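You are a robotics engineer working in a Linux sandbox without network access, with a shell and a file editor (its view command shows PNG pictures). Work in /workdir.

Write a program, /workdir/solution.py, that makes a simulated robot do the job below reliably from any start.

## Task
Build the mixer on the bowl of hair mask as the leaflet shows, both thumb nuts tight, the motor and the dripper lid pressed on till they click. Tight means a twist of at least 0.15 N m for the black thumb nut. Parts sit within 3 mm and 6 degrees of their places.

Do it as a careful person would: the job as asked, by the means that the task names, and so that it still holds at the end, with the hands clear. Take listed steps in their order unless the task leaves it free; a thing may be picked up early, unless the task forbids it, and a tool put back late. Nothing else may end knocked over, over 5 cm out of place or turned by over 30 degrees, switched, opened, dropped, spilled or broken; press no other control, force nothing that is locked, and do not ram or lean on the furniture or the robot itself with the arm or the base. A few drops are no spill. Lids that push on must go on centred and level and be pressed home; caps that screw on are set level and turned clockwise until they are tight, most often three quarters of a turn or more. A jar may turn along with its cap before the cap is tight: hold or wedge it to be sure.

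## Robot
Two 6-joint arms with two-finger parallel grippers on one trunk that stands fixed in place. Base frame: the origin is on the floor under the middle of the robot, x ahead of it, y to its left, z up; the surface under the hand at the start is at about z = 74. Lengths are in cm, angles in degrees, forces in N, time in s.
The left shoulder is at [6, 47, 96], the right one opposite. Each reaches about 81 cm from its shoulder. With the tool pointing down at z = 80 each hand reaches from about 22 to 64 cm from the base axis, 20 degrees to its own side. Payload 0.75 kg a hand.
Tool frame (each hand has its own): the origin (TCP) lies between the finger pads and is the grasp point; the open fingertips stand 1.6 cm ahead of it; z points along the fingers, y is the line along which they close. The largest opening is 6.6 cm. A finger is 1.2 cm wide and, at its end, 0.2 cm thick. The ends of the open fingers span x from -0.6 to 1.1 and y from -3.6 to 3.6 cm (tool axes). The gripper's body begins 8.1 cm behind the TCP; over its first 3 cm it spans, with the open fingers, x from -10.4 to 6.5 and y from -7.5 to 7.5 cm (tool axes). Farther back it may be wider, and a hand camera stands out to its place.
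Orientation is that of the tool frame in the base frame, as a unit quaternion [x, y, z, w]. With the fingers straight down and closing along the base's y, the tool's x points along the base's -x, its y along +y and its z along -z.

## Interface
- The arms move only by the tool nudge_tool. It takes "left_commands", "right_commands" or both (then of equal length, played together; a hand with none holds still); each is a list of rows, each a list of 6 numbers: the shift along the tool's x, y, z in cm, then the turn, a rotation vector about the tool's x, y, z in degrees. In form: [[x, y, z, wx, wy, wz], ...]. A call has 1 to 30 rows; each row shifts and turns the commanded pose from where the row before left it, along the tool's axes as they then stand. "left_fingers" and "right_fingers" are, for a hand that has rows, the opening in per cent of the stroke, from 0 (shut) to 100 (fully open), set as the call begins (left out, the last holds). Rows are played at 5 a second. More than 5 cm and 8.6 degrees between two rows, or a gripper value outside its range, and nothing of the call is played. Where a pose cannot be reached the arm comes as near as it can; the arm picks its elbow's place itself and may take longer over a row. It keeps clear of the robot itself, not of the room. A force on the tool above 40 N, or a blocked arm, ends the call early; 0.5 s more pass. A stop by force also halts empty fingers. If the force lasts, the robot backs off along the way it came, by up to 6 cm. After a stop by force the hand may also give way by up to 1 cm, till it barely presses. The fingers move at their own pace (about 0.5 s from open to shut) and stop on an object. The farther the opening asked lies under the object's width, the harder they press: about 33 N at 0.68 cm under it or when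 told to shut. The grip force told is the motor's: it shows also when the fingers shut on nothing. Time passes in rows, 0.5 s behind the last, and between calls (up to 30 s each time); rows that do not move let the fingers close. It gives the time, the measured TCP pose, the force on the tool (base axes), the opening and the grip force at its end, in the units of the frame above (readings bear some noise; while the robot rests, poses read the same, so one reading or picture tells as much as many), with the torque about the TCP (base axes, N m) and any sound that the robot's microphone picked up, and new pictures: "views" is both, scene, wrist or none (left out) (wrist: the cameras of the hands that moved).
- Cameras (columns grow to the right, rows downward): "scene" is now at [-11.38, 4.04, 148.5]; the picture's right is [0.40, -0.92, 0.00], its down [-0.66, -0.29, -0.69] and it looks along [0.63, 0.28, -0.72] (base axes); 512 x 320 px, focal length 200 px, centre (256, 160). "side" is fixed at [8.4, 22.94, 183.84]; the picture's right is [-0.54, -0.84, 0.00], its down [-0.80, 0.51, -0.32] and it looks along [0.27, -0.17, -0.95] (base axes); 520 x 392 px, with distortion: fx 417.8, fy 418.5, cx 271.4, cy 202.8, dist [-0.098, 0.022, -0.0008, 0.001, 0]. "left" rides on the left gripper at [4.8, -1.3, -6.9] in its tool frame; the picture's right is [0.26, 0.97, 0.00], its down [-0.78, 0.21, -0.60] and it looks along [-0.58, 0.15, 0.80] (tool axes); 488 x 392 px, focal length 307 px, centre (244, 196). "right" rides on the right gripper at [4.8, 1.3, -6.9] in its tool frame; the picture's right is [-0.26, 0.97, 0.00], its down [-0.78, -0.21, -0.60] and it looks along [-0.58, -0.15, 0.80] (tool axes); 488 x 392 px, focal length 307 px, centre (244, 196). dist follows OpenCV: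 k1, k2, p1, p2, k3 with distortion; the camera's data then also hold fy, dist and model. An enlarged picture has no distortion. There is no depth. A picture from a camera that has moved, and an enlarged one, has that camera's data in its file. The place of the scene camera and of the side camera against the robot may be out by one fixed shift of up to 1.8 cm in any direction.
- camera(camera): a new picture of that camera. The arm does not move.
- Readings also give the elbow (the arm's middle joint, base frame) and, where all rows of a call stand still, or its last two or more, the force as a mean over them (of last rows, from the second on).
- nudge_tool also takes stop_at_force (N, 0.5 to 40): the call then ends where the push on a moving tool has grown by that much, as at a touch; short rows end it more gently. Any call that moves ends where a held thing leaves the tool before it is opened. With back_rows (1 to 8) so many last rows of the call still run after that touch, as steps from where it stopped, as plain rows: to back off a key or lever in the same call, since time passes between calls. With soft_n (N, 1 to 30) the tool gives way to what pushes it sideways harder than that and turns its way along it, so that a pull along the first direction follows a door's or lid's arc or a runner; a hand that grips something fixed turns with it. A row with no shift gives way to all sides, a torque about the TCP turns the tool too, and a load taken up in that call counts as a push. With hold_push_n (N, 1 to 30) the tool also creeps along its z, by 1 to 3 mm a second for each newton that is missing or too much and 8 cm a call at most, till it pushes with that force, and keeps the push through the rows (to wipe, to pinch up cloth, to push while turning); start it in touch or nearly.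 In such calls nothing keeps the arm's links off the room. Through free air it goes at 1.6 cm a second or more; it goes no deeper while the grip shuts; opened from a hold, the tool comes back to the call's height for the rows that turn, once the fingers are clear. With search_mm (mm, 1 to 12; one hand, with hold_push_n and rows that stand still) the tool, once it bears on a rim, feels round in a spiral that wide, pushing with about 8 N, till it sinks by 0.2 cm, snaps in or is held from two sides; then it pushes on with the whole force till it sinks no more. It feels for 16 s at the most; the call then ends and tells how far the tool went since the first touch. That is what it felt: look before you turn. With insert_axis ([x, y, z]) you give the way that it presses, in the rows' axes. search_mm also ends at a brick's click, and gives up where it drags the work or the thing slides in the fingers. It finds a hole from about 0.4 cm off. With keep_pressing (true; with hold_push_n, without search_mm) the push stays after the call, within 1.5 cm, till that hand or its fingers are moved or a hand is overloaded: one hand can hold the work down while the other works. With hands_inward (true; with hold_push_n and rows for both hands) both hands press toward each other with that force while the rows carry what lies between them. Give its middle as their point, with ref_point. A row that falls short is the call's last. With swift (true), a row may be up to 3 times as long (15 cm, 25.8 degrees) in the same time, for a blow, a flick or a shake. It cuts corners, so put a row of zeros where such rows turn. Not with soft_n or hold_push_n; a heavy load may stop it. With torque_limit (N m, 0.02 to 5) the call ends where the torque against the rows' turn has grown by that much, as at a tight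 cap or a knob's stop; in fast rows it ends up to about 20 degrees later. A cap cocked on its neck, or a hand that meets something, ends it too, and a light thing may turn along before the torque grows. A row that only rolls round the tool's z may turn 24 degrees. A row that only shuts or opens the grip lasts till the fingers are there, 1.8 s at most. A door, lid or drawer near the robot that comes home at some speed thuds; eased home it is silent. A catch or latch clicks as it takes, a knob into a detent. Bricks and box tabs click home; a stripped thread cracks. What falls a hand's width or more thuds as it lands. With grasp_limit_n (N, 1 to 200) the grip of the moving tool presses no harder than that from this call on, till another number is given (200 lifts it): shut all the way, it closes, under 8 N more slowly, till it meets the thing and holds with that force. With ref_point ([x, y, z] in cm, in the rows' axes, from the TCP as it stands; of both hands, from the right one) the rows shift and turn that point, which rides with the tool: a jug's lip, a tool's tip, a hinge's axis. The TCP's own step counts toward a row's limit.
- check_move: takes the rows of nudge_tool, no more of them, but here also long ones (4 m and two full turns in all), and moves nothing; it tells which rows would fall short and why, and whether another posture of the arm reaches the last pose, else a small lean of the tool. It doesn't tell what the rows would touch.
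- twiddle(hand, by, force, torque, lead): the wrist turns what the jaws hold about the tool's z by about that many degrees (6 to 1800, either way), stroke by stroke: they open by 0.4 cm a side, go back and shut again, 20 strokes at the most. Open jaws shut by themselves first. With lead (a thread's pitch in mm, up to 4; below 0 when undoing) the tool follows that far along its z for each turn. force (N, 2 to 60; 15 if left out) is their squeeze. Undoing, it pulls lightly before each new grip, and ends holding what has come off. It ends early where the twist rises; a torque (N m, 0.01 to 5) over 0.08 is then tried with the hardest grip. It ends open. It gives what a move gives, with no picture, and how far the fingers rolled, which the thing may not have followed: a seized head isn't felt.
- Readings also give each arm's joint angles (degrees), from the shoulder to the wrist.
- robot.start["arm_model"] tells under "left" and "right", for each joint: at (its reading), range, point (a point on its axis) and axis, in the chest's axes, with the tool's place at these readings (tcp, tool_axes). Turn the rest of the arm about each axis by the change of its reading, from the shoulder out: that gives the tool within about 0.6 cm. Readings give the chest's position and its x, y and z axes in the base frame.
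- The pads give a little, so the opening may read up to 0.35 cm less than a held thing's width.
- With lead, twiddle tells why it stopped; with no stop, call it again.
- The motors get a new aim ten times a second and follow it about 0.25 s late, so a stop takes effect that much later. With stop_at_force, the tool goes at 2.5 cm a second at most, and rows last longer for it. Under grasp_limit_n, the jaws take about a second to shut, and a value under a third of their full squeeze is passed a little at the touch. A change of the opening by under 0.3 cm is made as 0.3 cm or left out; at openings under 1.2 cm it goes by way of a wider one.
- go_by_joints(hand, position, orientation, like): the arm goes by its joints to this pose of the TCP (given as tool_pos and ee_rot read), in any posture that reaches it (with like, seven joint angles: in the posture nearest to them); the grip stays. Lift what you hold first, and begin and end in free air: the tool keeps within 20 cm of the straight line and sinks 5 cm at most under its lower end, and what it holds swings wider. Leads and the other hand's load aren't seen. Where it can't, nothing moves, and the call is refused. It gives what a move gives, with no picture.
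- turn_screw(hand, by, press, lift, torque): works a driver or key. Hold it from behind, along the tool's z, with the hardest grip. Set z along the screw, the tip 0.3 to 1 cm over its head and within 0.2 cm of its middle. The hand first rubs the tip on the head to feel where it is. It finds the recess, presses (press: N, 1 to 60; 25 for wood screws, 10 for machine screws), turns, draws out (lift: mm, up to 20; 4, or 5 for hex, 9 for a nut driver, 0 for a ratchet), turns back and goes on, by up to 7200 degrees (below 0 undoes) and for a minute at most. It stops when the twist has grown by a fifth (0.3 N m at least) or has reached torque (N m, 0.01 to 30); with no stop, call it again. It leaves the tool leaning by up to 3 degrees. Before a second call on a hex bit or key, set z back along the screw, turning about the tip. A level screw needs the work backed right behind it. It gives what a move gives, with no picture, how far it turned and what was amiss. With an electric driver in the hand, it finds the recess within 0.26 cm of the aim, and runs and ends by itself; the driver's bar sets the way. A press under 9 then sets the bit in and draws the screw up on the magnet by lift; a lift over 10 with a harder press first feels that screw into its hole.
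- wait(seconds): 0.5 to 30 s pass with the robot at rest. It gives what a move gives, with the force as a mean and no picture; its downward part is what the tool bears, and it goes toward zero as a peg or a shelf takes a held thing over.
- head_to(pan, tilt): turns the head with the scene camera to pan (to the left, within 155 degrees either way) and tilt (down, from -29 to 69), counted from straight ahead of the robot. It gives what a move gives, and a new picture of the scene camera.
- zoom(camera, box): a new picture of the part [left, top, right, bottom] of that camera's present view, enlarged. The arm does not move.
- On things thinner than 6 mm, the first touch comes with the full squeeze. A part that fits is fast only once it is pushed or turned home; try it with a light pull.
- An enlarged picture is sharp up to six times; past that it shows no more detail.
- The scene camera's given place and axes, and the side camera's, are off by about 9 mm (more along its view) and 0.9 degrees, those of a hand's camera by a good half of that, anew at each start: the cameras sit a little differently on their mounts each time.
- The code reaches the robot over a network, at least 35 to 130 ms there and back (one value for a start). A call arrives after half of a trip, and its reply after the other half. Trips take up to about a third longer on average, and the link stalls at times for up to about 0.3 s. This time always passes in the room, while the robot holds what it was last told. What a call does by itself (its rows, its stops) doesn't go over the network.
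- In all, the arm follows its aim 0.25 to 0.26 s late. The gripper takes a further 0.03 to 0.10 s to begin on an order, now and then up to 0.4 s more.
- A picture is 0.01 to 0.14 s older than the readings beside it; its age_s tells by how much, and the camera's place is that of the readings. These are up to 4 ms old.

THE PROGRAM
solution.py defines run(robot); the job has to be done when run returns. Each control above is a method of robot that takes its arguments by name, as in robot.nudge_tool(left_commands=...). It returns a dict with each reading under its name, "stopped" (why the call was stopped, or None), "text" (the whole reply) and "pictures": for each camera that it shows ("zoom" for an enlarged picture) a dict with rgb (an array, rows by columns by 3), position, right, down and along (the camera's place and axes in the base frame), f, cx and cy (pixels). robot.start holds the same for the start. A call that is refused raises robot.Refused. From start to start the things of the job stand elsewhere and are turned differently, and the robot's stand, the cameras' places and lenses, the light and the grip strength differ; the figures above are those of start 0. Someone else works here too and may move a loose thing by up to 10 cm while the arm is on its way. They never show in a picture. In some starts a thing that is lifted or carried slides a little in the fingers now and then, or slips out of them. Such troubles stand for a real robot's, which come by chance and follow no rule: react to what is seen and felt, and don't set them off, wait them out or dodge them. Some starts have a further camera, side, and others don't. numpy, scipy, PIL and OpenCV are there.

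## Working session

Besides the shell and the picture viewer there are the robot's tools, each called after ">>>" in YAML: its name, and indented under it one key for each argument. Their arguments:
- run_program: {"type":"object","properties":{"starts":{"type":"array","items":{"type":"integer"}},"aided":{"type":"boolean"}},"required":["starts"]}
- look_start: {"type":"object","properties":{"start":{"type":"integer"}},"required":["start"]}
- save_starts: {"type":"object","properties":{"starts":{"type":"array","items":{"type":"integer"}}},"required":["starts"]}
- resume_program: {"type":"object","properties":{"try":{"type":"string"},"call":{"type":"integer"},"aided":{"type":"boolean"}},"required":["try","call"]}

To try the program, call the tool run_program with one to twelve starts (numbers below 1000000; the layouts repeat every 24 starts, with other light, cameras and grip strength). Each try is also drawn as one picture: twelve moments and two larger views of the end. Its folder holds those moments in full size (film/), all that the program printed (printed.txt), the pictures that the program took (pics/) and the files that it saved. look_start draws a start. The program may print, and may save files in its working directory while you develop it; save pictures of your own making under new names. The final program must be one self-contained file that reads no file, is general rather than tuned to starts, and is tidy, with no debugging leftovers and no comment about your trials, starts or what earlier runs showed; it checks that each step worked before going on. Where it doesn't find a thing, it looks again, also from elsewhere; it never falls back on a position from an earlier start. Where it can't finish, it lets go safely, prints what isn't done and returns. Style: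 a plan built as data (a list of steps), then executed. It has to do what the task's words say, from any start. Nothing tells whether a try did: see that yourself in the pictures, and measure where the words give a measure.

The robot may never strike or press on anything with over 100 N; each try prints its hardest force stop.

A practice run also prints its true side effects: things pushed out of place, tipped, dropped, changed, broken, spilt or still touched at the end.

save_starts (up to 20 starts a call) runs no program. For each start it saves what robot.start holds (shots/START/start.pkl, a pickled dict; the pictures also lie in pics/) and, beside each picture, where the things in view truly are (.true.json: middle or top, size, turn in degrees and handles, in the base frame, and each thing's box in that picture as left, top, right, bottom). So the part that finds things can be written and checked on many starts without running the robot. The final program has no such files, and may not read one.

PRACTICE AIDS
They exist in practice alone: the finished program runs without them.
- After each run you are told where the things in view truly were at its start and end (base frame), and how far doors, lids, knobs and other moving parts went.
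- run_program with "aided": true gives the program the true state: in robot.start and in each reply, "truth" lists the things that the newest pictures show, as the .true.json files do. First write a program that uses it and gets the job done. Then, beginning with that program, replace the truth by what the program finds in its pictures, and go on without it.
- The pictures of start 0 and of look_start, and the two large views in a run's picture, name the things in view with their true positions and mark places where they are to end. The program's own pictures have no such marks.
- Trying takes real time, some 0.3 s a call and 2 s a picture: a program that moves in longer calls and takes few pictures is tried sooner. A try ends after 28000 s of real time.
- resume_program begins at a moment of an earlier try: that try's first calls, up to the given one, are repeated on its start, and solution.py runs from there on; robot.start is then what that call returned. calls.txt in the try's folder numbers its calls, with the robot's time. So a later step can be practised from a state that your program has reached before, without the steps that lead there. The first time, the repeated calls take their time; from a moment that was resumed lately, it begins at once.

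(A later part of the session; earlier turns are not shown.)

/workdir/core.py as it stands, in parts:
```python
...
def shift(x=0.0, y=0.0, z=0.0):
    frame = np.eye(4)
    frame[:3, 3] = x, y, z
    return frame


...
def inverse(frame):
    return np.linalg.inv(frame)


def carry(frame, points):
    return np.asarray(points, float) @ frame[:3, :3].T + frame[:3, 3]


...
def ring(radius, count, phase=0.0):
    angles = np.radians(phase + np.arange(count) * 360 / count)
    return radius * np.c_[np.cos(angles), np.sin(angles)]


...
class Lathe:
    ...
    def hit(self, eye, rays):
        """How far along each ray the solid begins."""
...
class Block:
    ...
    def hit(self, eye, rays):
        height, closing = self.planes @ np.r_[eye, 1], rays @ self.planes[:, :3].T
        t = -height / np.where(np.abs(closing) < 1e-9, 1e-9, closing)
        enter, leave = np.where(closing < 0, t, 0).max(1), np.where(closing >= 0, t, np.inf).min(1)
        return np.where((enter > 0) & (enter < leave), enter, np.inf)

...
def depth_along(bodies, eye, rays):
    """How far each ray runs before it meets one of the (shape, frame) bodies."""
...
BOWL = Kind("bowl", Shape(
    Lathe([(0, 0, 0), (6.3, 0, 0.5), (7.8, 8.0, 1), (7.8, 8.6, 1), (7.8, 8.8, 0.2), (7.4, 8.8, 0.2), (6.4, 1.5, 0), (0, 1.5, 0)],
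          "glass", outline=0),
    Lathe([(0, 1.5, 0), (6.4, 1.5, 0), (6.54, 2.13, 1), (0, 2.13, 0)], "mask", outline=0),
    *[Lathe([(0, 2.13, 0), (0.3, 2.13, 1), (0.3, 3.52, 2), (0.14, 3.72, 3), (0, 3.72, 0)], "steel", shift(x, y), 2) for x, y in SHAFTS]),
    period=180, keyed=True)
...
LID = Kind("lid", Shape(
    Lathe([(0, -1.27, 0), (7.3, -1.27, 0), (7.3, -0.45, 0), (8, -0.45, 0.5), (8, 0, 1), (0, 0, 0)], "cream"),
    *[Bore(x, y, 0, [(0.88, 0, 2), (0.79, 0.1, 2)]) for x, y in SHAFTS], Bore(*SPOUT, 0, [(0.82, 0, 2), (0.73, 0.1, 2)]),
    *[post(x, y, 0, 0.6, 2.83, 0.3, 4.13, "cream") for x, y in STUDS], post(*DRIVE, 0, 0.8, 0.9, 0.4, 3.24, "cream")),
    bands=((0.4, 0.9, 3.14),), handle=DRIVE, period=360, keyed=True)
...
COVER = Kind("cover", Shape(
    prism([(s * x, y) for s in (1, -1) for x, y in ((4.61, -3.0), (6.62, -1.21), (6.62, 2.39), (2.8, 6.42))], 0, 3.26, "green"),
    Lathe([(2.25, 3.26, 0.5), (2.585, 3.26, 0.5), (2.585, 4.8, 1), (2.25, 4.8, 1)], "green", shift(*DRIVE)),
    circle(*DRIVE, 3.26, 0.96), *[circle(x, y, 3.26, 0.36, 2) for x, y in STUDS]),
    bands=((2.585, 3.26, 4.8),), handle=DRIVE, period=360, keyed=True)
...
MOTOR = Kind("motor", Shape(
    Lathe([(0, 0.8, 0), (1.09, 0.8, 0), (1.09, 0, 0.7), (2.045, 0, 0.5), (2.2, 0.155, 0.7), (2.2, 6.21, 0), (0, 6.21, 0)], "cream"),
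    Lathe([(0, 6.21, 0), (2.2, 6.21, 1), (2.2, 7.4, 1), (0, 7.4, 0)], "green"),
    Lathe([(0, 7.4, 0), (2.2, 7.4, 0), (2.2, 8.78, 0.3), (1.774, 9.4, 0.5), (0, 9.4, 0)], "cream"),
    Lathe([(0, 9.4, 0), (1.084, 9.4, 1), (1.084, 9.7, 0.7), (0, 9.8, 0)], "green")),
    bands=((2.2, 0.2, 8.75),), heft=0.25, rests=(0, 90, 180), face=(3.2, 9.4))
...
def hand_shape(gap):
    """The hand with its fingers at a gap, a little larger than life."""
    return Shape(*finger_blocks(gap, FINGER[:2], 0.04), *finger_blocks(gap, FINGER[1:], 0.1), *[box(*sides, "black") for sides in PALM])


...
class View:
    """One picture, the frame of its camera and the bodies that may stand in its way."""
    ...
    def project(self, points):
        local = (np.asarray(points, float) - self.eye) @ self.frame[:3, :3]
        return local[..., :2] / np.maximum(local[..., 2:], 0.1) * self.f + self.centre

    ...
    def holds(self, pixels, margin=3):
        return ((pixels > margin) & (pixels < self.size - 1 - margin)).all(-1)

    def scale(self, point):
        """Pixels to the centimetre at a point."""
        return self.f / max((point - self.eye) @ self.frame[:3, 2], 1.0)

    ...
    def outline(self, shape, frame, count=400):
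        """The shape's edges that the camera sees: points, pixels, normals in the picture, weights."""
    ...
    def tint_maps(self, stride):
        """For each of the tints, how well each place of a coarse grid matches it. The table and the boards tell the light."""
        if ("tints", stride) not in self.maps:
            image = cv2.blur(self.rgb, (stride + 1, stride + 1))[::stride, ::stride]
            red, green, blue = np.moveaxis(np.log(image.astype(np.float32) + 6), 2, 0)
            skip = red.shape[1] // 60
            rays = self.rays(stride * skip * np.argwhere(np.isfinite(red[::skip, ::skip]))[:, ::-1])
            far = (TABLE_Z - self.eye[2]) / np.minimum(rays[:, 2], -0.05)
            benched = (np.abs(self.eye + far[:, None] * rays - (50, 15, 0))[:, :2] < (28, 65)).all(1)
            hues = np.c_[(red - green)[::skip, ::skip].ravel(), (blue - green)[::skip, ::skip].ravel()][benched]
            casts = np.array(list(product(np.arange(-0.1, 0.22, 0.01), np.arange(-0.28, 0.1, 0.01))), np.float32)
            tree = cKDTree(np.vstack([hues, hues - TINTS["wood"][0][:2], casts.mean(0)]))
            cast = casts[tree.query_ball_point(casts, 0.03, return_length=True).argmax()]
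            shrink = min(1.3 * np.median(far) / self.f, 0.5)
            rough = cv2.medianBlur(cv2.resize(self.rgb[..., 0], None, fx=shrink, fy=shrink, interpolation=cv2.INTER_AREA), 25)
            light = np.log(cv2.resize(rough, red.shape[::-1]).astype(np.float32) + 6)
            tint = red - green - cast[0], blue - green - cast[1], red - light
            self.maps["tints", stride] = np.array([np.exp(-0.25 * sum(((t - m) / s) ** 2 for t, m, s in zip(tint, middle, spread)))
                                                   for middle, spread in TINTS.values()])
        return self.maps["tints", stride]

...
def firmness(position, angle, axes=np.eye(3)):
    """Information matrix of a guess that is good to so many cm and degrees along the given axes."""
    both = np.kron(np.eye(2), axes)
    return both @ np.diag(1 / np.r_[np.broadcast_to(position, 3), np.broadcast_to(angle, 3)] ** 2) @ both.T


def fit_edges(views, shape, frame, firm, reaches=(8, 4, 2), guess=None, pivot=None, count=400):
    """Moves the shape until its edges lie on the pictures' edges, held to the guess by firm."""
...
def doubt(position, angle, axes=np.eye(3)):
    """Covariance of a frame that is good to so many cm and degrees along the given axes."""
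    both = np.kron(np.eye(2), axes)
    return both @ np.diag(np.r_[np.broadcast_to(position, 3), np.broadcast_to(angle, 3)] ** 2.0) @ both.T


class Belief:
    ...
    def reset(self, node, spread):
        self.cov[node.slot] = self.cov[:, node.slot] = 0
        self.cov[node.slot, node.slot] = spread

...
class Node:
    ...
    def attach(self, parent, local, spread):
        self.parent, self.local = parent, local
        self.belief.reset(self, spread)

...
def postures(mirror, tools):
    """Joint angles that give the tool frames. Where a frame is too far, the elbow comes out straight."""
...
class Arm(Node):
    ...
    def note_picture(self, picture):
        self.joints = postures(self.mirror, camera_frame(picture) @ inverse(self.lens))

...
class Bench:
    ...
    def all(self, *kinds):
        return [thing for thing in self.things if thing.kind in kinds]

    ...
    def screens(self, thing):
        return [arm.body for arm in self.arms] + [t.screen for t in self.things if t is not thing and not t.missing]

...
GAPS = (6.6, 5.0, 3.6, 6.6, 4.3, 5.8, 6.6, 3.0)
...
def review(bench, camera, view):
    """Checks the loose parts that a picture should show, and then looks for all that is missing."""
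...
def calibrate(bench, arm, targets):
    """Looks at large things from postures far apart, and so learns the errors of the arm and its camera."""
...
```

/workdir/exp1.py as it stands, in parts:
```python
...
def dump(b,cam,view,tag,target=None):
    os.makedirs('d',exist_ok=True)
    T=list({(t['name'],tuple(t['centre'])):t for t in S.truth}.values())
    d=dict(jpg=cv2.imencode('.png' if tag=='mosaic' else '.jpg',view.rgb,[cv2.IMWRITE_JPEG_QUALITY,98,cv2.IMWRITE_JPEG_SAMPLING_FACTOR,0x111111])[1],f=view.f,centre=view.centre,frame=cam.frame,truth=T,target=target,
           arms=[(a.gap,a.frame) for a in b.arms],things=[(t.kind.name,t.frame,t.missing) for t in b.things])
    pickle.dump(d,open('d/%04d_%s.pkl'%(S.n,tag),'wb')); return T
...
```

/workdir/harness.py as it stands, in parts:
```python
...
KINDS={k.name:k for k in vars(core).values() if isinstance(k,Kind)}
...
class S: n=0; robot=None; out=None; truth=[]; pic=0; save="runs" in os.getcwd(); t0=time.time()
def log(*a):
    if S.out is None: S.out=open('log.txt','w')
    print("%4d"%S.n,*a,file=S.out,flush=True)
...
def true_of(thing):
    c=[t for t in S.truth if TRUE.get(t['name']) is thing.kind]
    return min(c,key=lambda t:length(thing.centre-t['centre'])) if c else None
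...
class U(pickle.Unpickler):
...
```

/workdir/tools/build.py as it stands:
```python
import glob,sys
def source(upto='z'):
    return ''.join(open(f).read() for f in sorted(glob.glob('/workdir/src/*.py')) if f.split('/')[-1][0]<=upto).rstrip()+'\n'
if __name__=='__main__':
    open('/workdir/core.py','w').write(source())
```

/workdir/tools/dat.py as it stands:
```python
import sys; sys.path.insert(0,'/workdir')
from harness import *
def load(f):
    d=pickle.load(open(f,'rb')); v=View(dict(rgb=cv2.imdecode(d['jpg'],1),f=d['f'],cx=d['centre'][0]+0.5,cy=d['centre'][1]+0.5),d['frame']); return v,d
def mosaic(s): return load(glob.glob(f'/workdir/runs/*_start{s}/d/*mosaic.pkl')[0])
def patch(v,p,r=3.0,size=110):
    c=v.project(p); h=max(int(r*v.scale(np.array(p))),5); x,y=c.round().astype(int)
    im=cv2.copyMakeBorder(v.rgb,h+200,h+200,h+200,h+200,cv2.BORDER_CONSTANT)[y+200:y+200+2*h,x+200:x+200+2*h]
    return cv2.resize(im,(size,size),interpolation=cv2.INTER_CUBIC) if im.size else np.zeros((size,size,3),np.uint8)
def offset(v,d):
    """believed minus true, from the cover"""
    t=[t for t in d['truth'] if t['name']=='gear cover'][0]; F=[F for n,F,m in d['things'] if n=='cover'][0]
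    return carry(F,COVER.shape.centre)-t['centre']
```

```bash
cd /workdir/tools; cat > tints.py <<'E'
from dat import *
from collections import defaultdict
R=defaultdict(list); SC=defaultdict(list)
for s in range(24,36):
    for f,items in pickle.load(open(f'/workdir/v/lab{s}.pkl','rb')).items():
        v,d=load(f); tag=f.split('_')[-1][:-4]
        v.screens=[(hand_shape(round(g,1)),F) for g,F in d['arms']]
        for name,F,score,worst,seen,t in items:
            k=KINDS[name]; SC[name,tag].append((score,worst))
            if score<0.35: continue
            corners=v.project(carry(F,k.shape.hull)); px=corners.min(0)+np.ptp(corners,axis=0)*np.random.rand(600,2); px=px[v.holds(px)]
            if not len(px): continue
            rays=v.rays(px); dep=k.shape.hit(carry(inverse(F),v.eye),rays@F[:3,:3]); on=np.isfinite(dep.min(0))&(depth_along(v.screens,v.eye,rays)>dep.min(0))
            col=np.array([x.colour for x in k.shape.opaque])[dep.argmin(0)]
            img=np.log(cv2.blur(v.rgb,(2,2)).astype(np.float32)+6)
            # reference: ring round the part, table or wood
            c=v.project(carry(F,k.shape.centre)); r=(k.shape.radius+1.2)*v.scale(carry(F,k.shape.centre))
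            P=(c+ring(r,60)); P=P[v.holds(P)].round().astype(int); ref=np.median(img[P[:,1],P[:,0],0]) if len(P) else np.nan
            q=img[px[:,1].round().astype(int),px[:,0].round().astype(int)]
            v.tint_maps(2); cast=v.cast; 
            for c_ in set(col[on]):
                m=on&(col==c_)
                if m.sum()>10:
                    a=np.c_[q[m,0]-q[m,1]-cast[0],q[m,2]-q[m,1]-cast[1],q[m,0]-v.light[(px[m,1]/2).astype(int),(px[m,0]/2).astype(int)]]
                    R[name,c_,'scene' if tag=='mosaic' else 'wrist'].append(np.r_[np.median(a,0),np.percentile(a[:,2],[15,85]),a[:,:2].std(0)])
for k in sorted(R):
    a=np.array(R[k]); print('%-12s %-6s %-5s n%3d'%(*k,len(a)),'med',np.median(a,0)[:5],'sd',a.std(0)[:3],'in',np.median(a,0)[5:])
for k in sorted(SC): print(k,np.percentile(np.array(SC[k])[:,0],[0,10,50]),np.percentile(np.array(SC[k])[:,1],[0,10,50]))
E
python3 - <<'E'
import re
s=open('/workdir/core.py').read()
s=s.replace("            tint = red - green - cast[0]","            self.cast,self.light=cast,light\n            tint = red - green - cast[0]")
open('/workdir/core.py','w').write(s)
E
python3 tints.py
```

```text
beater       steel  scene n 23 med [ 0.1  -0.15 -0.28 -0.43 -0.14] sd [0.06 0.09 0.06] in [0.06 0.12]
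beater       steel  wrist n 59 med [ 0.08 -0.13 -0.24 -0.4  -0.13] sd [0.05 0.09 0.07] in [0.06 0.11]
blue gear    blue   scene n  4 med [-0.3   0.5  -1.1  -1.71 -0.66] sd [0.06 0.03 0.25] in [0.22 0.24]
blue gear    blue   wrist n 26 med [-0.35  0.51 -1.07 -1.49 -0.77] sd [0.07 0.06 0.21] in [0.2  0.24]
bush         grey   scene n 24 med [-0.02  0.07 -0.52 -1.07 -0.47] sd [0.02 0.01 0.09] in [0.07 0.11]
bush         grey   wrist n 86 med [-0.02  0.06 -0.47 -0.69 -0.42] sd [0.01 0.02 0.09] in [0.05 0.07]
cover        green  scene n 12 med [-0.27 -0.14 -0.34 -0.97 -0.1 ] sd [0.02 0.02 0.07] in [0.1  0.12]
drip pin     red    scene n  6 med [ 1.15 -0.21 -0.32 -0.62 -0.11] sd [0.06 0.06 0.05] in [0.29 0.2 ]
drip pin     red    wrist n 42 med [ 0.85 -0.12 -0.09 -0.46  0.04] sd [0.17 0.08 0.12] in [0.21 0.2 ]
drip pin     steel  scene n  6 med [ 0.29 -0.58 -0.46 -0.5  -0.36] sd [0.03 0.04 0.06] in [0.04 0.09]
drip pin     steel  wrist n 40 med [ 0.26 -0.5  -0.33 -0.41 -0.18] sd [0.04 0.11 0.11] in [0.05 0.09]
dripper      yellow scene n 12 med [ 0.25 -1.41 -0.31 -0.85 -0.  ] sd [0.03 0.16 0.14] in [0.08 0.45]
dripper      yellow wrist n 44 med [ 0.27 -1.52 -0.35 -0.84  0.13] sd [0.04 0.18 0.21] in [0.08 0.41]
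dripper lid  white  scene n 12 med [-0.01  0.03  0.18 -0.23  0.24] sd [0.01 0.01 0.09] in [0.04 0.07]
dripper lid  white  wrist n 40 med [-0.01  0.02  0.24  0.1   0.3 ] sd [0.01 0.02 0.11] in [0.02 0.03]
lid          cream  scene n 12 med [ 0.02 -0.08  0.1  -0.06  0.19] sd [0.02 0.01 0.03] in [0.05 0.06]
motor        cream  scene n 12 med [ 0.04 -0.1   0.18 -0.13  0.34] sd [0.01 0.02 0.08] in [0.03 0.05]
motor        cream  wrist n 44 med [ 0.03 -0.1   0.22 -0.02  0.36] sd [0.01 0.05 0.07] in [0.02 0.04]
motor        green  scene n 12 med [-0.29 -0.21 -0.61 -0.83 -0.4 ] sd [0.02 0.02 0.13] in [0.1  0.05]
motor        green  wrist n 44 med [-0.31 -0.19 -0.56 -0.78 -0.35] sd [0.03 0.06 0.11] in [0.09 0.05]
orange gear  orange scene n 17 med [ 0.53 -0.48  0.1  -0.47  0.24] sd [0.04 0.16 0.07] in [0.18 0.3 ]
orange gear  orange wrist n 75 med [ 0.57 -0.58  0.09 -0.3   0.21] sd [0.04 0.17 0.11] in [0.14 0.23]
thumb nut    black  scene n 23 med [ 0.02  0.   -1.13 -1.42 -0.95] sd [0.05 0.05 0.3 ] in [0.11 0.19]
thumb nut    black  wrist n 84 med [-0.    0.03 -0.92 -1.15 -0.81] sd [0.02 0.04 0.28] in [0.09 0.14]
('beater', 'mosaic') [0.34 0.39 0.48] [0.2  0.3  0.37]
('beater', 'wide') [0.01 0.14 0.34] [0.   0.09 0.28]
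('beater', 'zoom') [0.02 0.17 0.45] [0.   0.14 0.36]
('blue gear', 'mosaic') [0.26 0.28 0.34] [0.2  0.22 0.29]
('blue gear', 'wide') [0.02 0.2  0.3 ] [0.01 0.15 0.26]
('blue gear', 'zoom') [0.01 0.35 0.47] [0.   0.17 0.42]
('bush', 'mosaic') [0.53 0.57 0.64] [0.46 0.48 0.55]
('bush', 'wide') [0.   0.45 0.66] [0.   0.39 0.57]
('bush', 'zoom') [0.   0.02 0.71] [0.   0.   0.67]
('cover', 'mosaic') [0.7  0.71 0.75] [0.63 0.63 0.66]
('drip pin', 'mosaic') [0.3  0.32 0.35] [0.23 0.24 0.26]
('drip pin', 'wide') [0.02 0.35 0.46] [0.   0.25 0.35]
('drip pin', 'zoom') [0.01 0.34 0.48] [0.   0.2  0.38]
('dripper', 'mosaic') [0.62 0.62 0.67] [0.49 0.56 0.6 ]
('dripper', 'wide') [0.07 0.65 0.75] [0.02 0.52 0.68]
('dripper', 'zoom') [0.07 0.55 0.65] [0.01 0.41 0.58]
('dripper lid', 'mosaic') [0.67 0.69 0.71] [0.49 0.5  0.6 ]
('dripper lid', 'wide') [0.12 0.6  0.76] [0.07 0.49 0.72]
('dripper lid', 'zoom') [0.05 0.72 0.83] [0.01 0.65 0.78]
('lid', 'mosaic') [0.5  0.52 0.59] [0.43 0.48 0.54]
('motor', 'mosaic') [0.64 0.64 0.73] [0.59 0.6  0.68]
('motor', 'wide') [0.18 0.59 0.68] [0.06 0.49 0.59]
('motor', 'zoom') [0.22 0.64 0.73] [0.03 0.56 0.64]
('orange gear', 'mosaic') [0.29 0.33 0.38] [0.23 0.27 0.33]
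('orange gear', 'wide') [0.03 0.28 0.39] [0.01 0.22 0.37]
('orange gear', 'zoom') [0.03 0.5  0.64] [0.01 0.43 0.62]
('thumb nut', 'mosaic') [0.28 0.53 0.68] [0.2  0.48 0.6 ]
('thumb nut', 'wide') [0.   0.48 0.65] [0.   0.43 0.58]
('thumb nut', 'zoom') [0.   0.43 0.57] [0.   0.41 0.53]
```

```bash
cd /workdir/tools; cat > /tmp/t.py <<'E'
import sys; sys.path.insert(0,'/workdir/tools')
from dat import *
for s in range(24,36):
    L=pickle.load(open(f'/workdir/v/lab{s}.pkl','rb')); bad=[]; offs=[]
    for f,items in L.items():
        for name,F,score,worst,seen,t in items:
            if 'mosaic' in f: continue
            e=carry(F,KINDS[name].shape.centre)-t['centre']
            if score<0.25: bad.append('%s %s %.2f'%(f[-13:-4],name[:6],score))
            else: offs.append(np.r_[e,t['centre'][1]>3])
    offs=np.array(offs)
    print(s,'R',np.median(offs[offs[:,3]==0,:3],0),offs[offs[:,3]==0,:3].std(0),'L',np.median(offs[offs[:,3]==1,:3],0),offs[offs[:,3]==1,:3].std(0),len(bad),bad[:7])
E
python3 /tmp/t.py
```

```text
24 R [-1.15  0.63 -0.03] [0.09 0.1  0.17] L [-1.32  0.65 -0.02] [0.07 0.09 0.15] 3 ['0135_zoom bush 0.00', '0137_wide bush 0.00', '0138_zoom bush 0.00']
25 R [ 0.02  0.16 -0.46] [0.07 0.14 0.23] L [0.16 0.2  0.01] [0.09 0.09 0.29] 0 []
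26 R [ 0.72  0.97 -0.11] [0.62 0.52 0.35] L [0.19 1.24 0.07] [0.17 0.14 0.2 ] 1 ['0109_wide blue g 0.23']
27 R [0.83 0.43 0.1 ] [0.08 0.08 0.11] L [ 0.59  0.56 -0.03] [0.07 0.07 0.14] 1 ['0122_wide beater 0.23']
28 R [-0.64  0.34  0.22] [0.43 0.6  0.19] L [ 0.17 -0.88 -0.12] [0.19 0.2  0.21] 5 ['0112_wide beater 0.20', '0115_wide beater 0.13', '0116_zoom beater 0.19', '0119_zoom beater 0.13', '0131_zoom bush 0.17']
29 R [-0.08  0.1   0.06] [0.09 0.09 0.13] L [-0.36  0.02 -0.04] [0.07 0.05 0.14] 4 ['0061_wide blue g 0.25', '0064_wide blue g 0.24', '0122_wide beater 0.24', '0125_wide beater 0.14']
30 R [ 0.28 -0.28 -0.03] [0.14 0.08 0.16] L [ 0.47 -0.2  -0.03] [0.21 0.17 0.36] 2 ['0130_zoom beater 0.22', '0138_wide beater 0.21']
31 R [ 0.72 -0.12  0.17] [0.1  0.07 0.08] L [ 0.32 -0.03 -0.01] [0.08 0.13 0.29] 0 []
32 R [-0.09 -0.26  0.01] [0.11 0.07 0.14] L [ 0.06 -0.35 -0.02] [0.1  0.15 0.14] 1 ['0075_wide blue g 0.24']
33 R [-0.26  0.33  0.12] [0.05 0.04 0.1 ] L [ 0.18  0.62 -0.22] [0.11 0.14 0.17] 0 []
34 R [4.99 3.1  0.99] [0.81 0.15 1.24] L [ 7.55  1.93 -0.45] [0.03 0.03 0.12] 48 ['0057_wide blue g 0.02', '0058_zoom blue g 0.02', '0060_wide blue g 0.06', '0061_zoom blue g 0.01', '0063_wide thumb  0.00', '0064_zoom thumb  0.00', '0066_wide thumb  0.00']
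35 R [-0.07 -0.46  0.05] [0.16 0.14 0.18] L [ 0.56 -0.39 -0.07] [0.14 0.1  0.15] 1 ['0072_wide blue g 0.18']
```

```bash
cd /workdir; for s in 28 26; do grep "spot board\|spot leaf\|spot bowl\|spot lid\|spot cover\|spot motor" runs/039_start$s/log.txt | cut -c1-120; grep "  m " runs/039_start$s/log.txt | grep -v " l " | head -34 | cut -c1-170; done
```

```text
  18   spot board with holders 24 [ 49.17 -14.    77.3 ] tilt 0 [0.58 0.58]
  18   spot board with pegs 24 [47.45 41.3  75.4 ] tilt 0 [0.75 0.55]
  18   spot leaflet 6 [83.96 20.86 87.25] tilt 0 [0.49 0.34]
  18   spot bowl 24 [47.81 14.19 78.4 ] tilt 0 true [-1.49 -0.71  0.  ] 0 [0.61 0.55]
  18   spot lid 24 [51.96 37.43 77.5 ] tilt 0 true [-2.04 -1.07  0.  ] 0 [0.57 0.57]
  18   spot cover 24 [47.68 -8.67 77.2 ] tilt 0 true [-1.22 -0.37  0.  ] 0 [0.7  0.22]
  18   spot motor 24 [ 49.53 -23.64  77.04] tilt 90 true [-0.97 -0.24  0.04] 90 [0.61 0.33]
  20   m fingers score 0.43 seen 113 step [-0.3   0.27 -0.83 -0.19 -0.61 -1.  ] chi 13
  20   m r cover score 0.69 seen 335 step [ 1.18 -0.17  1.74 -2.11 -0.93  4.12] chi 5 true [-0.26  0.63  0.  ] tilt 0.1/0
  20   m r motor score 0.57 seen 42 step [ 0.41  0.08  0.37 -0.82 -1.23  1.88] chi 0 true [0.31 0.53 0.33] tilt 89.2/90
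  20   m r board with holders score 0.70 seen 232 step [ 0.27 -0.01  0.09  0.05  0.02  1.01] chi 1
  23   m fingers score 0.40 seen 127 step [-0.02  0.17 -0.03 -0.33  0.67 -0.05] chi 60
  23   m r cover score 0.73 seen 127 step [-0.94  0.66  0.19  0.18 -0.13  1.05] chi 40 true [0.33 0.22 0.03] tilt 0.5/0
  23   m r motor score 0.73 seen 195 step [-0.28  0.02  0.36  0.8  -0.26 -0.44] chi 8 true [0.33 0.15 0.26] tilt 90.0/90
  23   m r board with holders score 0.77 seen 57 step [-0.1   0.2   0.1  -0.54  0.02 -0.31] chi 17
  26   m fingers score 0.24 seen 141 step [ 0.05 -0.04  0.07 -0.04  0.93 -1.  ] chi 74
  26   m r bowl score 0.52 seen 288 step [ 1.44 -2.35 -0.98 -0.67 -0.55 -1.51] chi 33 true [-0.84 -1.56 -0.03] tilt 0.2/0
  26   m r lid score 0.75 seen 39 step [ 0.36 -0.    0.14  0.17 -0.22 -0.1 ] chi 1 true [-1.2  -1.5   0.01] tilt 0.1/0
  26   m FAIL r cover score 0.10 seen 332 step [ 0.48  0.5  -0.62 -0.28 -0.15 -0.51] chi 19 true [-1.3   0.93 -0.  ] tilt 0.8/0
  26   m FAIL r motor score 0.00 seen 64 step [ 0.   -0.07 -0.05 -0.82  0.43 -0.07] chi 1 true [-0.91  1.05  0.26] tilt 90.6/90
  26   m FAIL r board with holders score 0.22 seen 146 step [ 0.11  0.01 -0.05  0.22  0.01 -0.22] chi 3
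  28   m fingers score 0.43 seen 114 step [ 0.06 -0.03  0.12  0.01 -0.12 -0.07] chi 21
  28   m r cover score 0.84 seen 96 step [ 0.09 -0.1   0.04 -0.08 -0.18 -0.39] chi 3 true [-1.16  0.65 -0.01] tilt 0.8/0
  28   m FAIL r motor score 0.74 seen 195 step [-0.04 -0.26  0.04 -3.13  1.43 -0.06] chi 68 true [-0.85  0.79  0.32] tilt 90.6/90
  28   m r board with holders score 0.72 seen 39 step [ 0.04 -0.13  0.11 -0.14 -0.37 -0.18] chi 10
  31   m fingers score 0.40 seen 138 step [ 0.06  0.12 -0.08  0.23  0.07 -0.24] chi 66
  31   m FAIL r cover score 0.11 seen 274 step [ 0.22  0.03 -0.22 -0.15 -0.18  0.21] chi 9 true [-1.13  0.5  -0.  ] tilt 0.8/0
  31   m FAIL r board with holders score 0.56 seen 113 step [ 0.57  0.46  0.05 -0.43  0.63  0.91] chi 128
  33   m fingers score 0.42 seen 120 step [-0.02 -0.02  0.01  0.05 -0.05  0.02] chi 2
  33   m FAIL r cover score 0.12 seen 114 step [-0.34 -0.05  0.19 -0.14  0.38 -0.18] chi 16 true [-1.14  0.49 -0.  ] tilt 0.8/0
  33   m r motor score 0.42 seen 245 step [ 0.56 -0.25 -0.62  0.28 -0.5  -0.33] chi 20 true [-1.03  0.99  0.36] tilt 90.3/90
  33   m FAIL r board with holders score 0.30 seen 104 step [ 0.07  0.12 -0.18 -0.39  0.04  0.18] chi 14
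  36   m fingers score 0.41 seen 114 step [ 0.01  0.06  0.13  0.05 -0.07  0.13] chi 27
  36   m FAIL r cover score 0.20 seen 363 step [ 0.11 -0.26 -0.46  0.04  0.1   0.12] chi 12 true [-1.38  0.8  -0.  ] tilt 0.9/0
  36   m FAIL r motor score 0.24 seen 253 step [-0.2   0.91  0.41 -6.79  3.88  0.26] chi 46 true [-0.99  0.94  0.35] tilt 90.3/90
  36   m FAIL r board with holders score 0.39 seen 124 step [-0.28  0.2   0.06  1.81  0.63 -0.15] chi 95
  39   m fingers score 0.25 seen 144 step [ 0.05  0.05  0.02 -0.14  0.36 -1.06] chi 67
  39   m FAIL r bowl score 0.25 seen 512 step [-0.02  0.63  0.22  0.53 -0.04  0.25] chi 26 true [-1.08 -1.27 -0.02] tilt 0.1/0
  39   m FAIL r lid score 0.17 seen 300 step [-0.43  0.64 -0.16 -0.05 -0.01  4.2 ] chi 8 true [-1.36 -0.97  0.01] tilt 0.1/0
  39   m FAIL r cover score 0.22 seen 275 step [ 0.56 -1.92  1.31 -0.37 -0.3  -0.07] chi 76 true [-1.38  0.8  -0.  ] tilt 0.9/0
  39   m r motor score 0.39 seen 193 step [ 0.03 -0.25 -0.   -0.32  0.29  0.07] chi 15 true [-0.92  0.6   0.32] tilt 90.5/90
  18   spot board with holders 24 [ 46.59 -14.01  77.3 ] tilt 0 [0.54 0.54]
  18   spot board with pegs 24 [45.79 46.56 75.4 ] tilt 0 [0.59 0.59]
  18   spot leaflet 6 [77.3  22.07 87.25] tilt 0 [0.57 0.57]
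  18   spot bowl 24 [43.55 14.08 78.4 ] tilt 0 true [0.95 1.18 0.  ] 0 [0.6 0.6]
  18   spot lid 24 [48.27 35.89 77.62] tilt 0 true [1.07 1.39 0.12] 0 [0.61 0.61]
  18   spot cover 24 [48.7  -4.43 77.3 ] tilt 0 true [0.7  1.07 0.1 ] 0 [0.69 0.37]
  18   spot motor 24 [ 50.46 -26.9   77.12] tilt 88 true [0.46 1.2  0.12] 90 [0.56 0.53]
  20   m fingers score 0.47 seen 110 step [ 0.15 -0.49  0.83 -0.59 -1.33  1.49] chi 24
  20   m r bowl score 0.51 seen 108 step [ -0.49  -0.42  -1.39  -0.04   1.14 -36.26] chi 2 true [ 0.77  0.7  -0.  ] tilt 0.0/0
  20   m r cover score 0.58 seen 344 step [ 0.25 -0.1  -0.3  -0.18  0.18  0.07] chi 0 true [ 0.77  0.4  -0.09] tilt 0.4/0
  20   m r board with holders score 0.61 seen 93 step [ 0.12 -0.05 -0.26  0.44  0.39 -0.22] chi 2
  22   m fingers score 0.36 seen 125 step [ 0.01 -0.03  0.01 -0.9  -0.08  0.82] chi 31
  22   m r motor score 0.64 seen 198 step [-0.41 -0.21 -0.11 -0.74  0.55 -0.83] chi 0 true [0.24 0.34 0.03] tilt 89.4/90
  22   m r board with holders score 0.55 seen 269 step [-0.24  0.12 -0.24  0.18 -1.32 -0.15] chi 13
  25   m fingers score 0.35 seen 144 step [-0.12  0.18  0.15 -0.17 -0.28  0.72] chi 72
  25   m FAIL r cover score 0.06 seen 317 step [-0.48  0.05  0.41  0.07  0.23 -0.14] chi 8 true [0.75 0.54 0.04] tilt 0.3/0
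  25   m r motor score 0.35 seen 211 step [ 0.76 -1.05  0.49  5.74  3.73 -1.07] chi 24 true [0.39 0.64 0.38] tilt 88.7/90
  25   m FAIL r board with holders score 0.33 seen 184 step [ 0.6  -0.85 -0.01 -1.03 -0.92 -1.59] chi 54
  28   m fingers score 0.45 seen 110 step [-0.    0.06 -0.14 -0.42  0.12 -0.08] chi 38
  28   m r motor score 0.36 seen 227 step [ 0.05  0.1  -0.16 -2.28 -2.25 -0.04] chi 9 true [0.89 0.12 0.15] tilt 88.7/90
  28   m FAIL r board with holders score 0.20 seen 107 step [-0.28  0.12 -0.48  0.2   0.74 -0.16] chi 29
  31   m fingers score 0.43 seen 138 step [-0.01 -0.12  0.02 -0.75 -0.14  0.16] chi 35
  31   m FAIL r bowl score 0.09 seen 402 step [ 0.51  0.54 -0.51 -0.5   0.06 23.26] chi 8 true [1.78 0.33 0.01] tilt 0.3/0
  31   m FAIL r lid score 0.24 seen 210 step [ 0.35 -0.64 -1.47 -7.96 17.54 -0.3 ] chi 46 true [2.52 1.18 0.12] tilt 0.9/0
  31   m FAIL r cover score 0.18 seen 311 step [ 0.63  0.35 -0.03  0.56 -1.36 -0.24] chi 12 true [1.55 0.39 0.04] tilt 0.6/0
  31   m FAIL r board with pegs score 0.51 seen 128 step [ 0.26  0.84  3.76  2.69 -1.65 -0.15] chi 65
  33   m fingers score 0.50 seen 118 step [-0.03  0.05 -0.07 -0.31 -0.24 -0.11] chi 16
  33   m r cover score 0.74 seen 89 step [ 0.24  0.05  0.27  1.54 -0.19  0.47] chi 44 true [1.56 0.79 0.08] tilt 1.6/0
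  33   m FAIL r motor score 0.70 seen 190 step [ 0.35 -0.22  0.12 -6.96 -8.56  0.09] chi 105 true [ 0.98  0.59 -0.05] tilt 88.4/90
  33   m r board with holders score 0.47 seen 73 step [ 0.18 -0.22  0.1   0.22 -0.33  0.38] chi 27
  37   m fingers score 0.56 seen 110 step [ 0.07 -0.03 -0.09  0.3  -0.03  0.02] chi 29
  37   m FAIL r cover score 0.10 seen 323 step [-0.04  0.2   0.02  0.01 -0.01  0.22] chi 4 true [1.19 1.21 0.18] tilt 1.6/0
  37   m FAIL r board with holders score 0.25 seen 143 step [ 0.36  0.83  0.47  1.79 -1.65  0.18] chi 69
  40   m fingers score 0.35 seen 151 step [-0.12 -0.09  0.06 -0.65  0.85  0.39] chi 117
  40   m FAIL r motor score 0.20 seen 188 step [ 0.19 -0.03 -0.02 -4.37 -5.2   0.11] chi 9 true [ 0.99  0.96 -0.07] tilt 88.3/90
  40   m FAIL r board with holders score 0.61 seen 117 step [ 0.35 -0.25  0.43  0.77 -1.15 -0.07] chi 84
  40   m fingers score 0.55 seen 110 step [ 0.06 -0.07 -0.09  0.4   0.05 -0.18] chi 1
  40   m r bowl score 0.50 seen 107 step [-0.07  0.2   0.02 -0.02 -0.51  0.64] chi 0 true [ 1.43  1.29 -0.01] tilt 0.7/0
  40   m r cover score 0.58 seen 344 step [-0.03 -0.17 -0.1  -1.59  0.36 -0.82] chi 0 true [0.94 1.07 0.12] tilt 0.7/0
  40   m r motor score 0.39 seen 14 step [ 0.29  0.59  0.4   3.37 -2.91  2.89] chi 1 true [0.67 1.54 0.31] tilt 83.9/90
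  40   m r board with holders score 0.60 seen 94 step [-0.15 -0.2  -0.   -0.69  0.83 -0.92] chi 6
```

```bash
cd /workdir; for s in 24 25 26 27 28 29 30 31 32 33 34 35; do echo -n "$s: "; grep "m fingers" runs/039_start$s/log.txt | awk '{printf "%s/%s ",$5,$NF}' | cut -d' ' -f1-8,17-24; echo "   fails $(grep -c FAIL runs/039_start$s/log.txt)"; done;  grep "m fingers" runs/038_start0/log.txt | awk '{printf "%s/%s ",$5,$NF}'; cat runs/039_start28/pics/000_right.json; cat runs/039_start24/pics/000_right.json
```

```text
24: 0.71/5 0.65/2 0.59/0 0.73/1 0.73/3 0.70/1 0.62/1 0.70/1 0.73/4 0.79/1 0.76/0 0.72/2 0.73/2 0.69/1 0.73/0 0.78/4
   fails 20
25: 0.72/5 0.77/0 0.63/1 0.80/1 0.60/1 0.74/2 0.73/1 0.69/6 0.75/4 0.81/0 0.61/1 0.79/1 0.67/2 0.73/1 0.77/1 0.86/3
   fails 10
26: 0.47/24 0.36/31 0.35/72 0.45/38 0.43/35 0.50/16 0.56/29 0.35/117 0.73/4 0.79/2 0.69/2 0.84/0 0.75/1 0.80/0 0.73/0 0.78/2
   fails 27
27: 0.69/0 0.77/2 0.72/3 0.72/1 0.74/2 0.79/1 0.73/1 0.73/3 0.72/6 0.75/1 0.70/2 0.77/1 0.74/2 0.73/1 0.70/1 0.76/3
   fails 4
28: 0.43/13 0.40/60 0.24/74 0.43/21 0.40/66 0.42/2 0.41/27 0.25/67 0.75/3 0.78/2 0.73/1 0.73/2 0.75/2 0.76/1 0.80/1 0.71/4
   fails 36
29: 0.76/4 0.76/1 0.74/2 0.71/1 0.70/2 0.80/2 0.70/2 0.75/5 0.55/10 0.61/11 0.64/26 0.64/22 0.60/5 0.53/8 0.61/18 0.68/30
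   fails 2
30: 0.81/2 0.82/1 0.76/2 0.84/1 0.77/1 0.73/3 0.66/1 0.72/3 0.82/2 0.81/1 0.78/2 0.79/1 0.76/3 0.74/2 0.71/3 0.87/8
   fails 4
31: 0.81/4 0.84/1 0.73/2 0.83/1 0.78/5 0.79/1 0.76/1 0.75/4 0.70/3 0.83/1 0.78/1 0.80/0 0.74/4 0.80/1 0.86/1 0.83/2
   fails 0
32: 0.79/5 0.82/1 0.67/3 0.85/0 0.84/0 0.79/1 0.79/1 0.82/2 0.87/1 0.79/1 0.80/2 0.87/1 0.83/3 0.81/1 0.88/1 0.85/5
   fails 36
33: 0.79/3 0.69/1 0.73/2 0.69/3 0.75/1 0.73/3 0.81/3 0.81/6 0.49/5 0.85/43 0.74/8 0.77/1 0.68/2 0.82/2 0.88/2 0.83/4
   fails 2
34: 0.71/6 0.71/0 0.74/3 0.63/2 0.70/1 0.74/0 0.71/1 0.69/2 0.72/1 0.76/1 0.66/2 0.71/2 0.71/1 0.73/1 0.73/2 0.75/1
   fails 16
35: 0.75/5 0.77/1 0.67/1 0.68/2 0.68/2 0.73/1 0.78/2 0.65/1 0.70/4 0.74/1 0.70/1 0.75/1 0.69/2 0.68/4 0.69/6 0.71/3
   fails 2
0.81/1 0.82/1 0.72/1 0.76/0 0.70/1 0.77/1 0.72/1 0.75/3 0.81/0 0.82/1 0.72/1 0.76/0 0.70/1 0.77/1 0.72/1 0.75/3 0.73/3 0.80/1 0.72/0 0.70/1 0.73/2 0.69/2 0.76/2 0.72/5 0.73/0 0.80/1 0.72/1 0.70/1 0.74/2 0.69/1 0.77/1 0.72/5 {"position": [32.05, -18.46, 110.31], "right": [0.2496, 0.9683, -0.0098], "down": [0.7825, -0.1957, 0.5911], "along": [0.5704, -0.1553, -0.8066], "f": 306.6, "cx": 244.0, "cy": 196.0, "age_s": 0.025}{"position": [30.47, -21.06, 110.48], "right": [0.2512, 0.9679, -0.0103], "down": [0.7848, -0.1974, 0.5874], "along": [0.5665, -0.1557, -0.8092], "f": 306.6, "cx": 244.0, "cy": 196.0, "age_s": 0.039}
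```

```bash
cd /workdir; for s in 24 32 25; do echo == $s; grep "spot board" runs/039_start$s/log.txt | cut -c1-120; grep "FAIL" runs/039_start$s/log.txt | awk '{print $4,$5,$6,$7}' | sed 's/ score.*//' | sort | uniq -c; done; grep "  m " runs/039_start32/log.txt | grep -v finger | head -24 | cut -c1-170; head -30 runs/039_start32/calls.txt | tail -14 | cut -c1-200
```

```text
== 24
  18   spot board with holders 24 [ 44.41 -10.98  77.3 ] tilt 0 [0.59 0.38]
  18   spot board with pegs 24 [43.46 50.09 75.4 ] tilt 0 [0.62 0.62]
      5 r board with holders
      1 r board with pegs
      3 r bowl
      6 r cover
      1 r lid
      4 r motor
== 32
  18   spot board with holders 24 [47.85 -7.15 77.3 ] tilt 0 [0.61 0.36]
  18   spot board with pegs 24 [50.22 56.9  75.4 ] tilt 0 [0.67 0.66]
      8 l bowl
      8 l lid
      5 r board with holders
      1 r board with pegs
      6 r bowl
      5 r cover
      3 r motor
== 25
  18   spot board with holders 24 [45.08 55.64 77.3 ] tilt 0 [0.4  0.33]
  18   spot board with pegs 24 [45.07 55.62 75.4 ] tilt 0 [0.7  0.54]
      6 l board with holders
      2 r board with holders
      2 r lid
  20   m r bowl score 0.70 seen 18 step [-0.17 -0.93  2.73  4.56  4.03 40.19] chi 9 true [-2.07 -3.33  0.  ] tilt 0.1/0
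  20   m FAIL r cover score 0.22 seen 340 step [ 1.42  1.19  0.96 -4.51  6.36  6.09] chi 43 true [-1.65 -2.64  0.  ] tilt 0.0/0
  20   m r motor score 0.74 seen 132 step [ 4.37  1.41 -0.54 -0.82 -8.13  6.89] chi 17 true [ 3.62 -0.87  0.85] tilt 80.2/90
  20   m FAIL r board with holders score 0.61 seen 252 step [ 0.7   0.21  1.14 -3.22 -7.77  2.37] chi 68
  23   m FAIL r cover score 0.05 seen 196 step [-0.44 -0.32  0.95  0.82 -0.86 -2.94] chi 4 true [ 2.74 -1.49  0.  ] tilt 0.0/0
  23   m FAIL r motor score 0.09 seen 230 step [ 1.01  0.11  0.71  3.63 -2.79  0.38] chi 2 true [ 3.65 -0.89  0.85] tilt 80.3/90
  25   m FAIL r bowl score 0.20 seen 403 step [ -0.83   2.14  -0.94  -1.81   0.04 -35.65] chi 23 true [-0.21  0.19 -0.  ] tilt 0.1/0
  25   m FAIL r cover score 0.63 seen 216 step [-0.37 -1.21 -3.22 -6.67 -6.71  0.26] chi 101 true [ 2.76 -1.51  0.  ] tilt 0.0/0
  25   m FAIL r motor score 0.05 seen 167 step [-0.21  0.09 -0.24 -1.11  0.75 -0.17] chi 1 true [ 3.67 -0.91  0.85] tilt 80.3/90
  25   m r board with holders score 0.64 seen 13 step [-0.98 -4.2  -0.44 -2.29 -6.18  1.1 ] chi 46
  25   m FAIL r board with pegs score 0.75 seen 130 step [ 0.26  4.49 -6.96 -5.16 -0.74  1.1 ] chi 60
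  28   m r cover score 0.72 seen 121 step [-3.36  2.69 -2.6  -3.77  2.14  5.02] chi 48 true [-2.61  0.17 -0.01] tilt 0.1/0
  28   m r motor score 0.73 seen 219 step [-0.96  0.73  0.49 -5.57  1.13 -1.17] chi 15 true [-0.79  1.01 -0.18] tilt 88.5/90
  28   m FAIL r board with holders score 0.15 seen 178 step [-0.1  -0.52  0.9   1.47 -1.9  -1.17] chi 69
  31   m FAIL r bowl score 0.19 seen 61 step [ 1.74 -0.02  0.81  1.38 -0.45  3.06] chi 7 true [-4.53 -3.71  0.03] tilt 0.5/0
  31   m r cover score 0.71 seen 351 step [ 1.08  1.58  0.48  0.97 -1.51 -1.25] chi 28 true [-1.61  0.12 -0.03] tilt 0.3/0
  31   m FAIL r motor score 0.69 seen 104 step [-0.19 -0.36  0.07  6.99 -1.51  0.95] chi 71 true [-1.16  0.53 -0.07] tilt 88.4/90
  31   m r board with holders score 0.35 seen 165 step [ 0.39  0.36 -0.06 -0.74  0.31  0.45] chi 13
  33   m FAIL r cover score 0.21 seen 210 step [ 0.29  0.11 -0.31 -0.01 -0.13  0.01] chi 10 true [-2.22  0.74 -0.05] tilt 0.2/0
  33   m r motor score 0.68 seen 208 step [ 0.22  0.15  0.37  6.37 -1.21  1.32] chi 56 true [-1.73  1.49 -0.22] tilt 89.2/90
  33   m FAIL r board with holders score 0.03 seen 76 step [ 0.16  0.03 -0.27  0.39 -0.41 -0.26] chi 17
  35   m FAIL r bowl score 0.10 seen 435 step [-0.34 -0.38  0.47  0.28 -0.   -7.78] chi 7 true [-5.31 -5.51  0.06] tilt 0.6/0
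  35   m r lid score 0.35 seen 250 step [-0.89  3.46 -1.8  -6.23  2.7   0.11] chi 17 true [-5.34 -0.85 -0.84] tilt 6.8/0
  35   m FAIL r cover score 0.67 seen 356 step [ 0.27  0.33  0.23  0.34 -0.74 -0.33] chi 81 true [-2.21  1.14 -0.08] tilt 0.2/0
17 12.1 s zoom
18 12.3 s zoom
19 46.5 s nudge_tool
20 46.7 s zoom
21 54.0 s nudge_tool
22 55.8 s nudge_tool
23 56.0 s zoom
24 61.2 s nudge_tool
25 61.3 s zoom
26 68.5 s nudge_tool
27 71.2 s nudge_tool
28 71.3 s zoom
29 78.2 s nudge_tool
30 83.8 s nudge_tool
```

```bash
cd /workdir; cat > tools/cal.py <<'E'
"""Offline replay of the survey's look and calibration."""
from dat import *
import re
def fresh(s):
    d=glob.glob(f'/workdir/runs/*_start{s}/d')[0][:-2]
    b,_=U(open(d+'/ck/cal.pkl','rb')).load(); v,D=mosaic(s)
    b.belief.cov[:]=0
    for a,(g,F) in zip(b.arms,D['arms']):
        a.errors=np.zeros(6); b.belief.reset(a,np.diag([1.0,1.2,1.2,2.5,2.0,3.0])**2); a.parent.attach(None,a.foot,doubt(0.2,0.2)); a.camera.attach(a,a.lens,doubt(0.4,0.45))
        a.joints=postures(a.mirror,F); a.gap=g
    b.head.attach(None,D['frame'],doubt((1.3,1.3,1.5),0.9))
    for t in b.things: t.attach(None,shift(),doubt(1.,1.)); t.missing=True
    pics=[]
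    for f in sorted(glob.glob(d+'/pics/*_zoom.json')):
        p=json.load(open(f))
        if p['position'][2]<135: p['rgb']=cv2.imread(f[:-4]+'png')[:,:,::-1].copy(); pics.append(p)
    return b,v,D,pics[:16]
def placed(s):
    """The bench after the look at the mosaic (cached)."""
    b,v,D,pics=fresh(s); f=f'/workdir/v/rev{s}.pkl'
    if not os.path.exists(f):
        review(b,b.head,v)
        with open(f,'wb') as o: P(o).dump(b)
    return U(open(f,'rb')).load(),D,pics
def replay(b,arm,pics):
    it=iter(pics)
    def snap(a,*_):
        p=next(it); a.note_picture(p); return View(p,a.camera.frame)
    home=arm.joints
    b.snap=snap; b.vantages=lambda *a: np.zeros((1,6)); b.travel=lambda a,j,gap: setattr(a,'gap',min(gap,6.59)); b.park=lambda a: setattr(a,'joints',home)
    calibrate(b,arm,b.all(COVER,MOTOR) if arm is b.right else b.all(BOWL,LID))
def quality(b,arm,pics):
    out=[]; home=arm.joints
    for p,g in zip(pics,GAPS):
        arm.note_picture(p); arm.gap=min(g,6.59); v=View(p,arm.camera.frame)
        for t in b.all(BOWL,LID,COVER,MOTOR):
            v.screens=b.screens(t)
            if v.outline(*t.body)[3].sum()>60:
                f=fit_edges([v],*t.body,firmness(0.1,0.3),(4,2)); out.append(f.score)
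    arm.joints=home; return out
if __name__=='__main__':
    for s in map(int,sys.argv[1:]):
        S.out=open(f'/workdir/v/cal{s}.txt','w')
        b,D,pics=placed(s); S.truth=D['truth']; t0=time.time()
        replay(b,b.right,pics[:8]); replay(b,b.left,pics[8:]); t0=time.time()-t0
        e=np.array([t.centre-true_of(t)['centre'] for t in b.all(BOWL,LID,COVER,MOTOR)])
        q=[quality(b,b.right,pics[:8]),quality(b,b.left,pics[8:])]
        print(s,'%.0fs'%t0,'R %.2f/%.2f L %.2f/%.2f'%(np.mean(q[0]),np.min(q[0]),np.mean(q[1]),np.min(q[1])),'off',e.mean(0),'sd',e.std(0),flush=True)
E
python3 tools/build.py; cd tools; (python3 cal.py 24 25 26 27 28 29 & python3 cal.py 30 31 32 33 34 35; wait)
```

```text
30 4s R 0.60/0.32 L 0.60/0.30 off [ 0.39 -0.24 -0.01] sd [0.07 0.01 0.04]
24 4s R 0.61/0.36 L 0.54/0.41 off [-1.05  0.51  0.01] sd [0.07 0.01 0.05]
25 4s R 0.58/0.26 L 0.60/0.49 off [ 0.09  0.05 -0.29] sd [0.13 0.04 0.24]
31 4s R 0.68/0.39 L 0.64/0.54 off [0.39 0.13 0.03] sd [0.19 0.07 0.04]
32 4s R 0.67/0.32 L 0.58/0.47 off [-0.63 -1.3   0.04] sd [0.33 0.06 0.02]
26 5s R 0.33/0.05 L 0.51/0.38 off [ 0.46  1.82 -0.01] sd [0.39 0.06 0.08]
33 4s R 0.68/0.47 L 0.56/0.33 off [-0.09  0.45  0.  ] sd [0.14 0.06 0.05]
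27 4s R 0.65/0.48 L 0.45/0.28 off [0.72 0.51 0.08] sd [0.12 0.14 0.08]
34 5s R 0.52/0.03 L 0.53/0.46 off [ 0.38 -0.69  0.08] sd [0.21 0.04 0.12]
28 4s R 0.39/0.09 L 0.51/0.17 off [-0.85 -0.4   0.06] sd [0.46 0.74 0.21]
35 4s R 0.54/0.30 L 0.51/0.36 off [ 0.11 -0.41  0.06] sd [0.22 0.05 0.06]
29 5s R 0.62/0.32 L 0.52/0.34 off [ 0.36 -0.65  0.02] sd [0.11 0.07 0.04]
```

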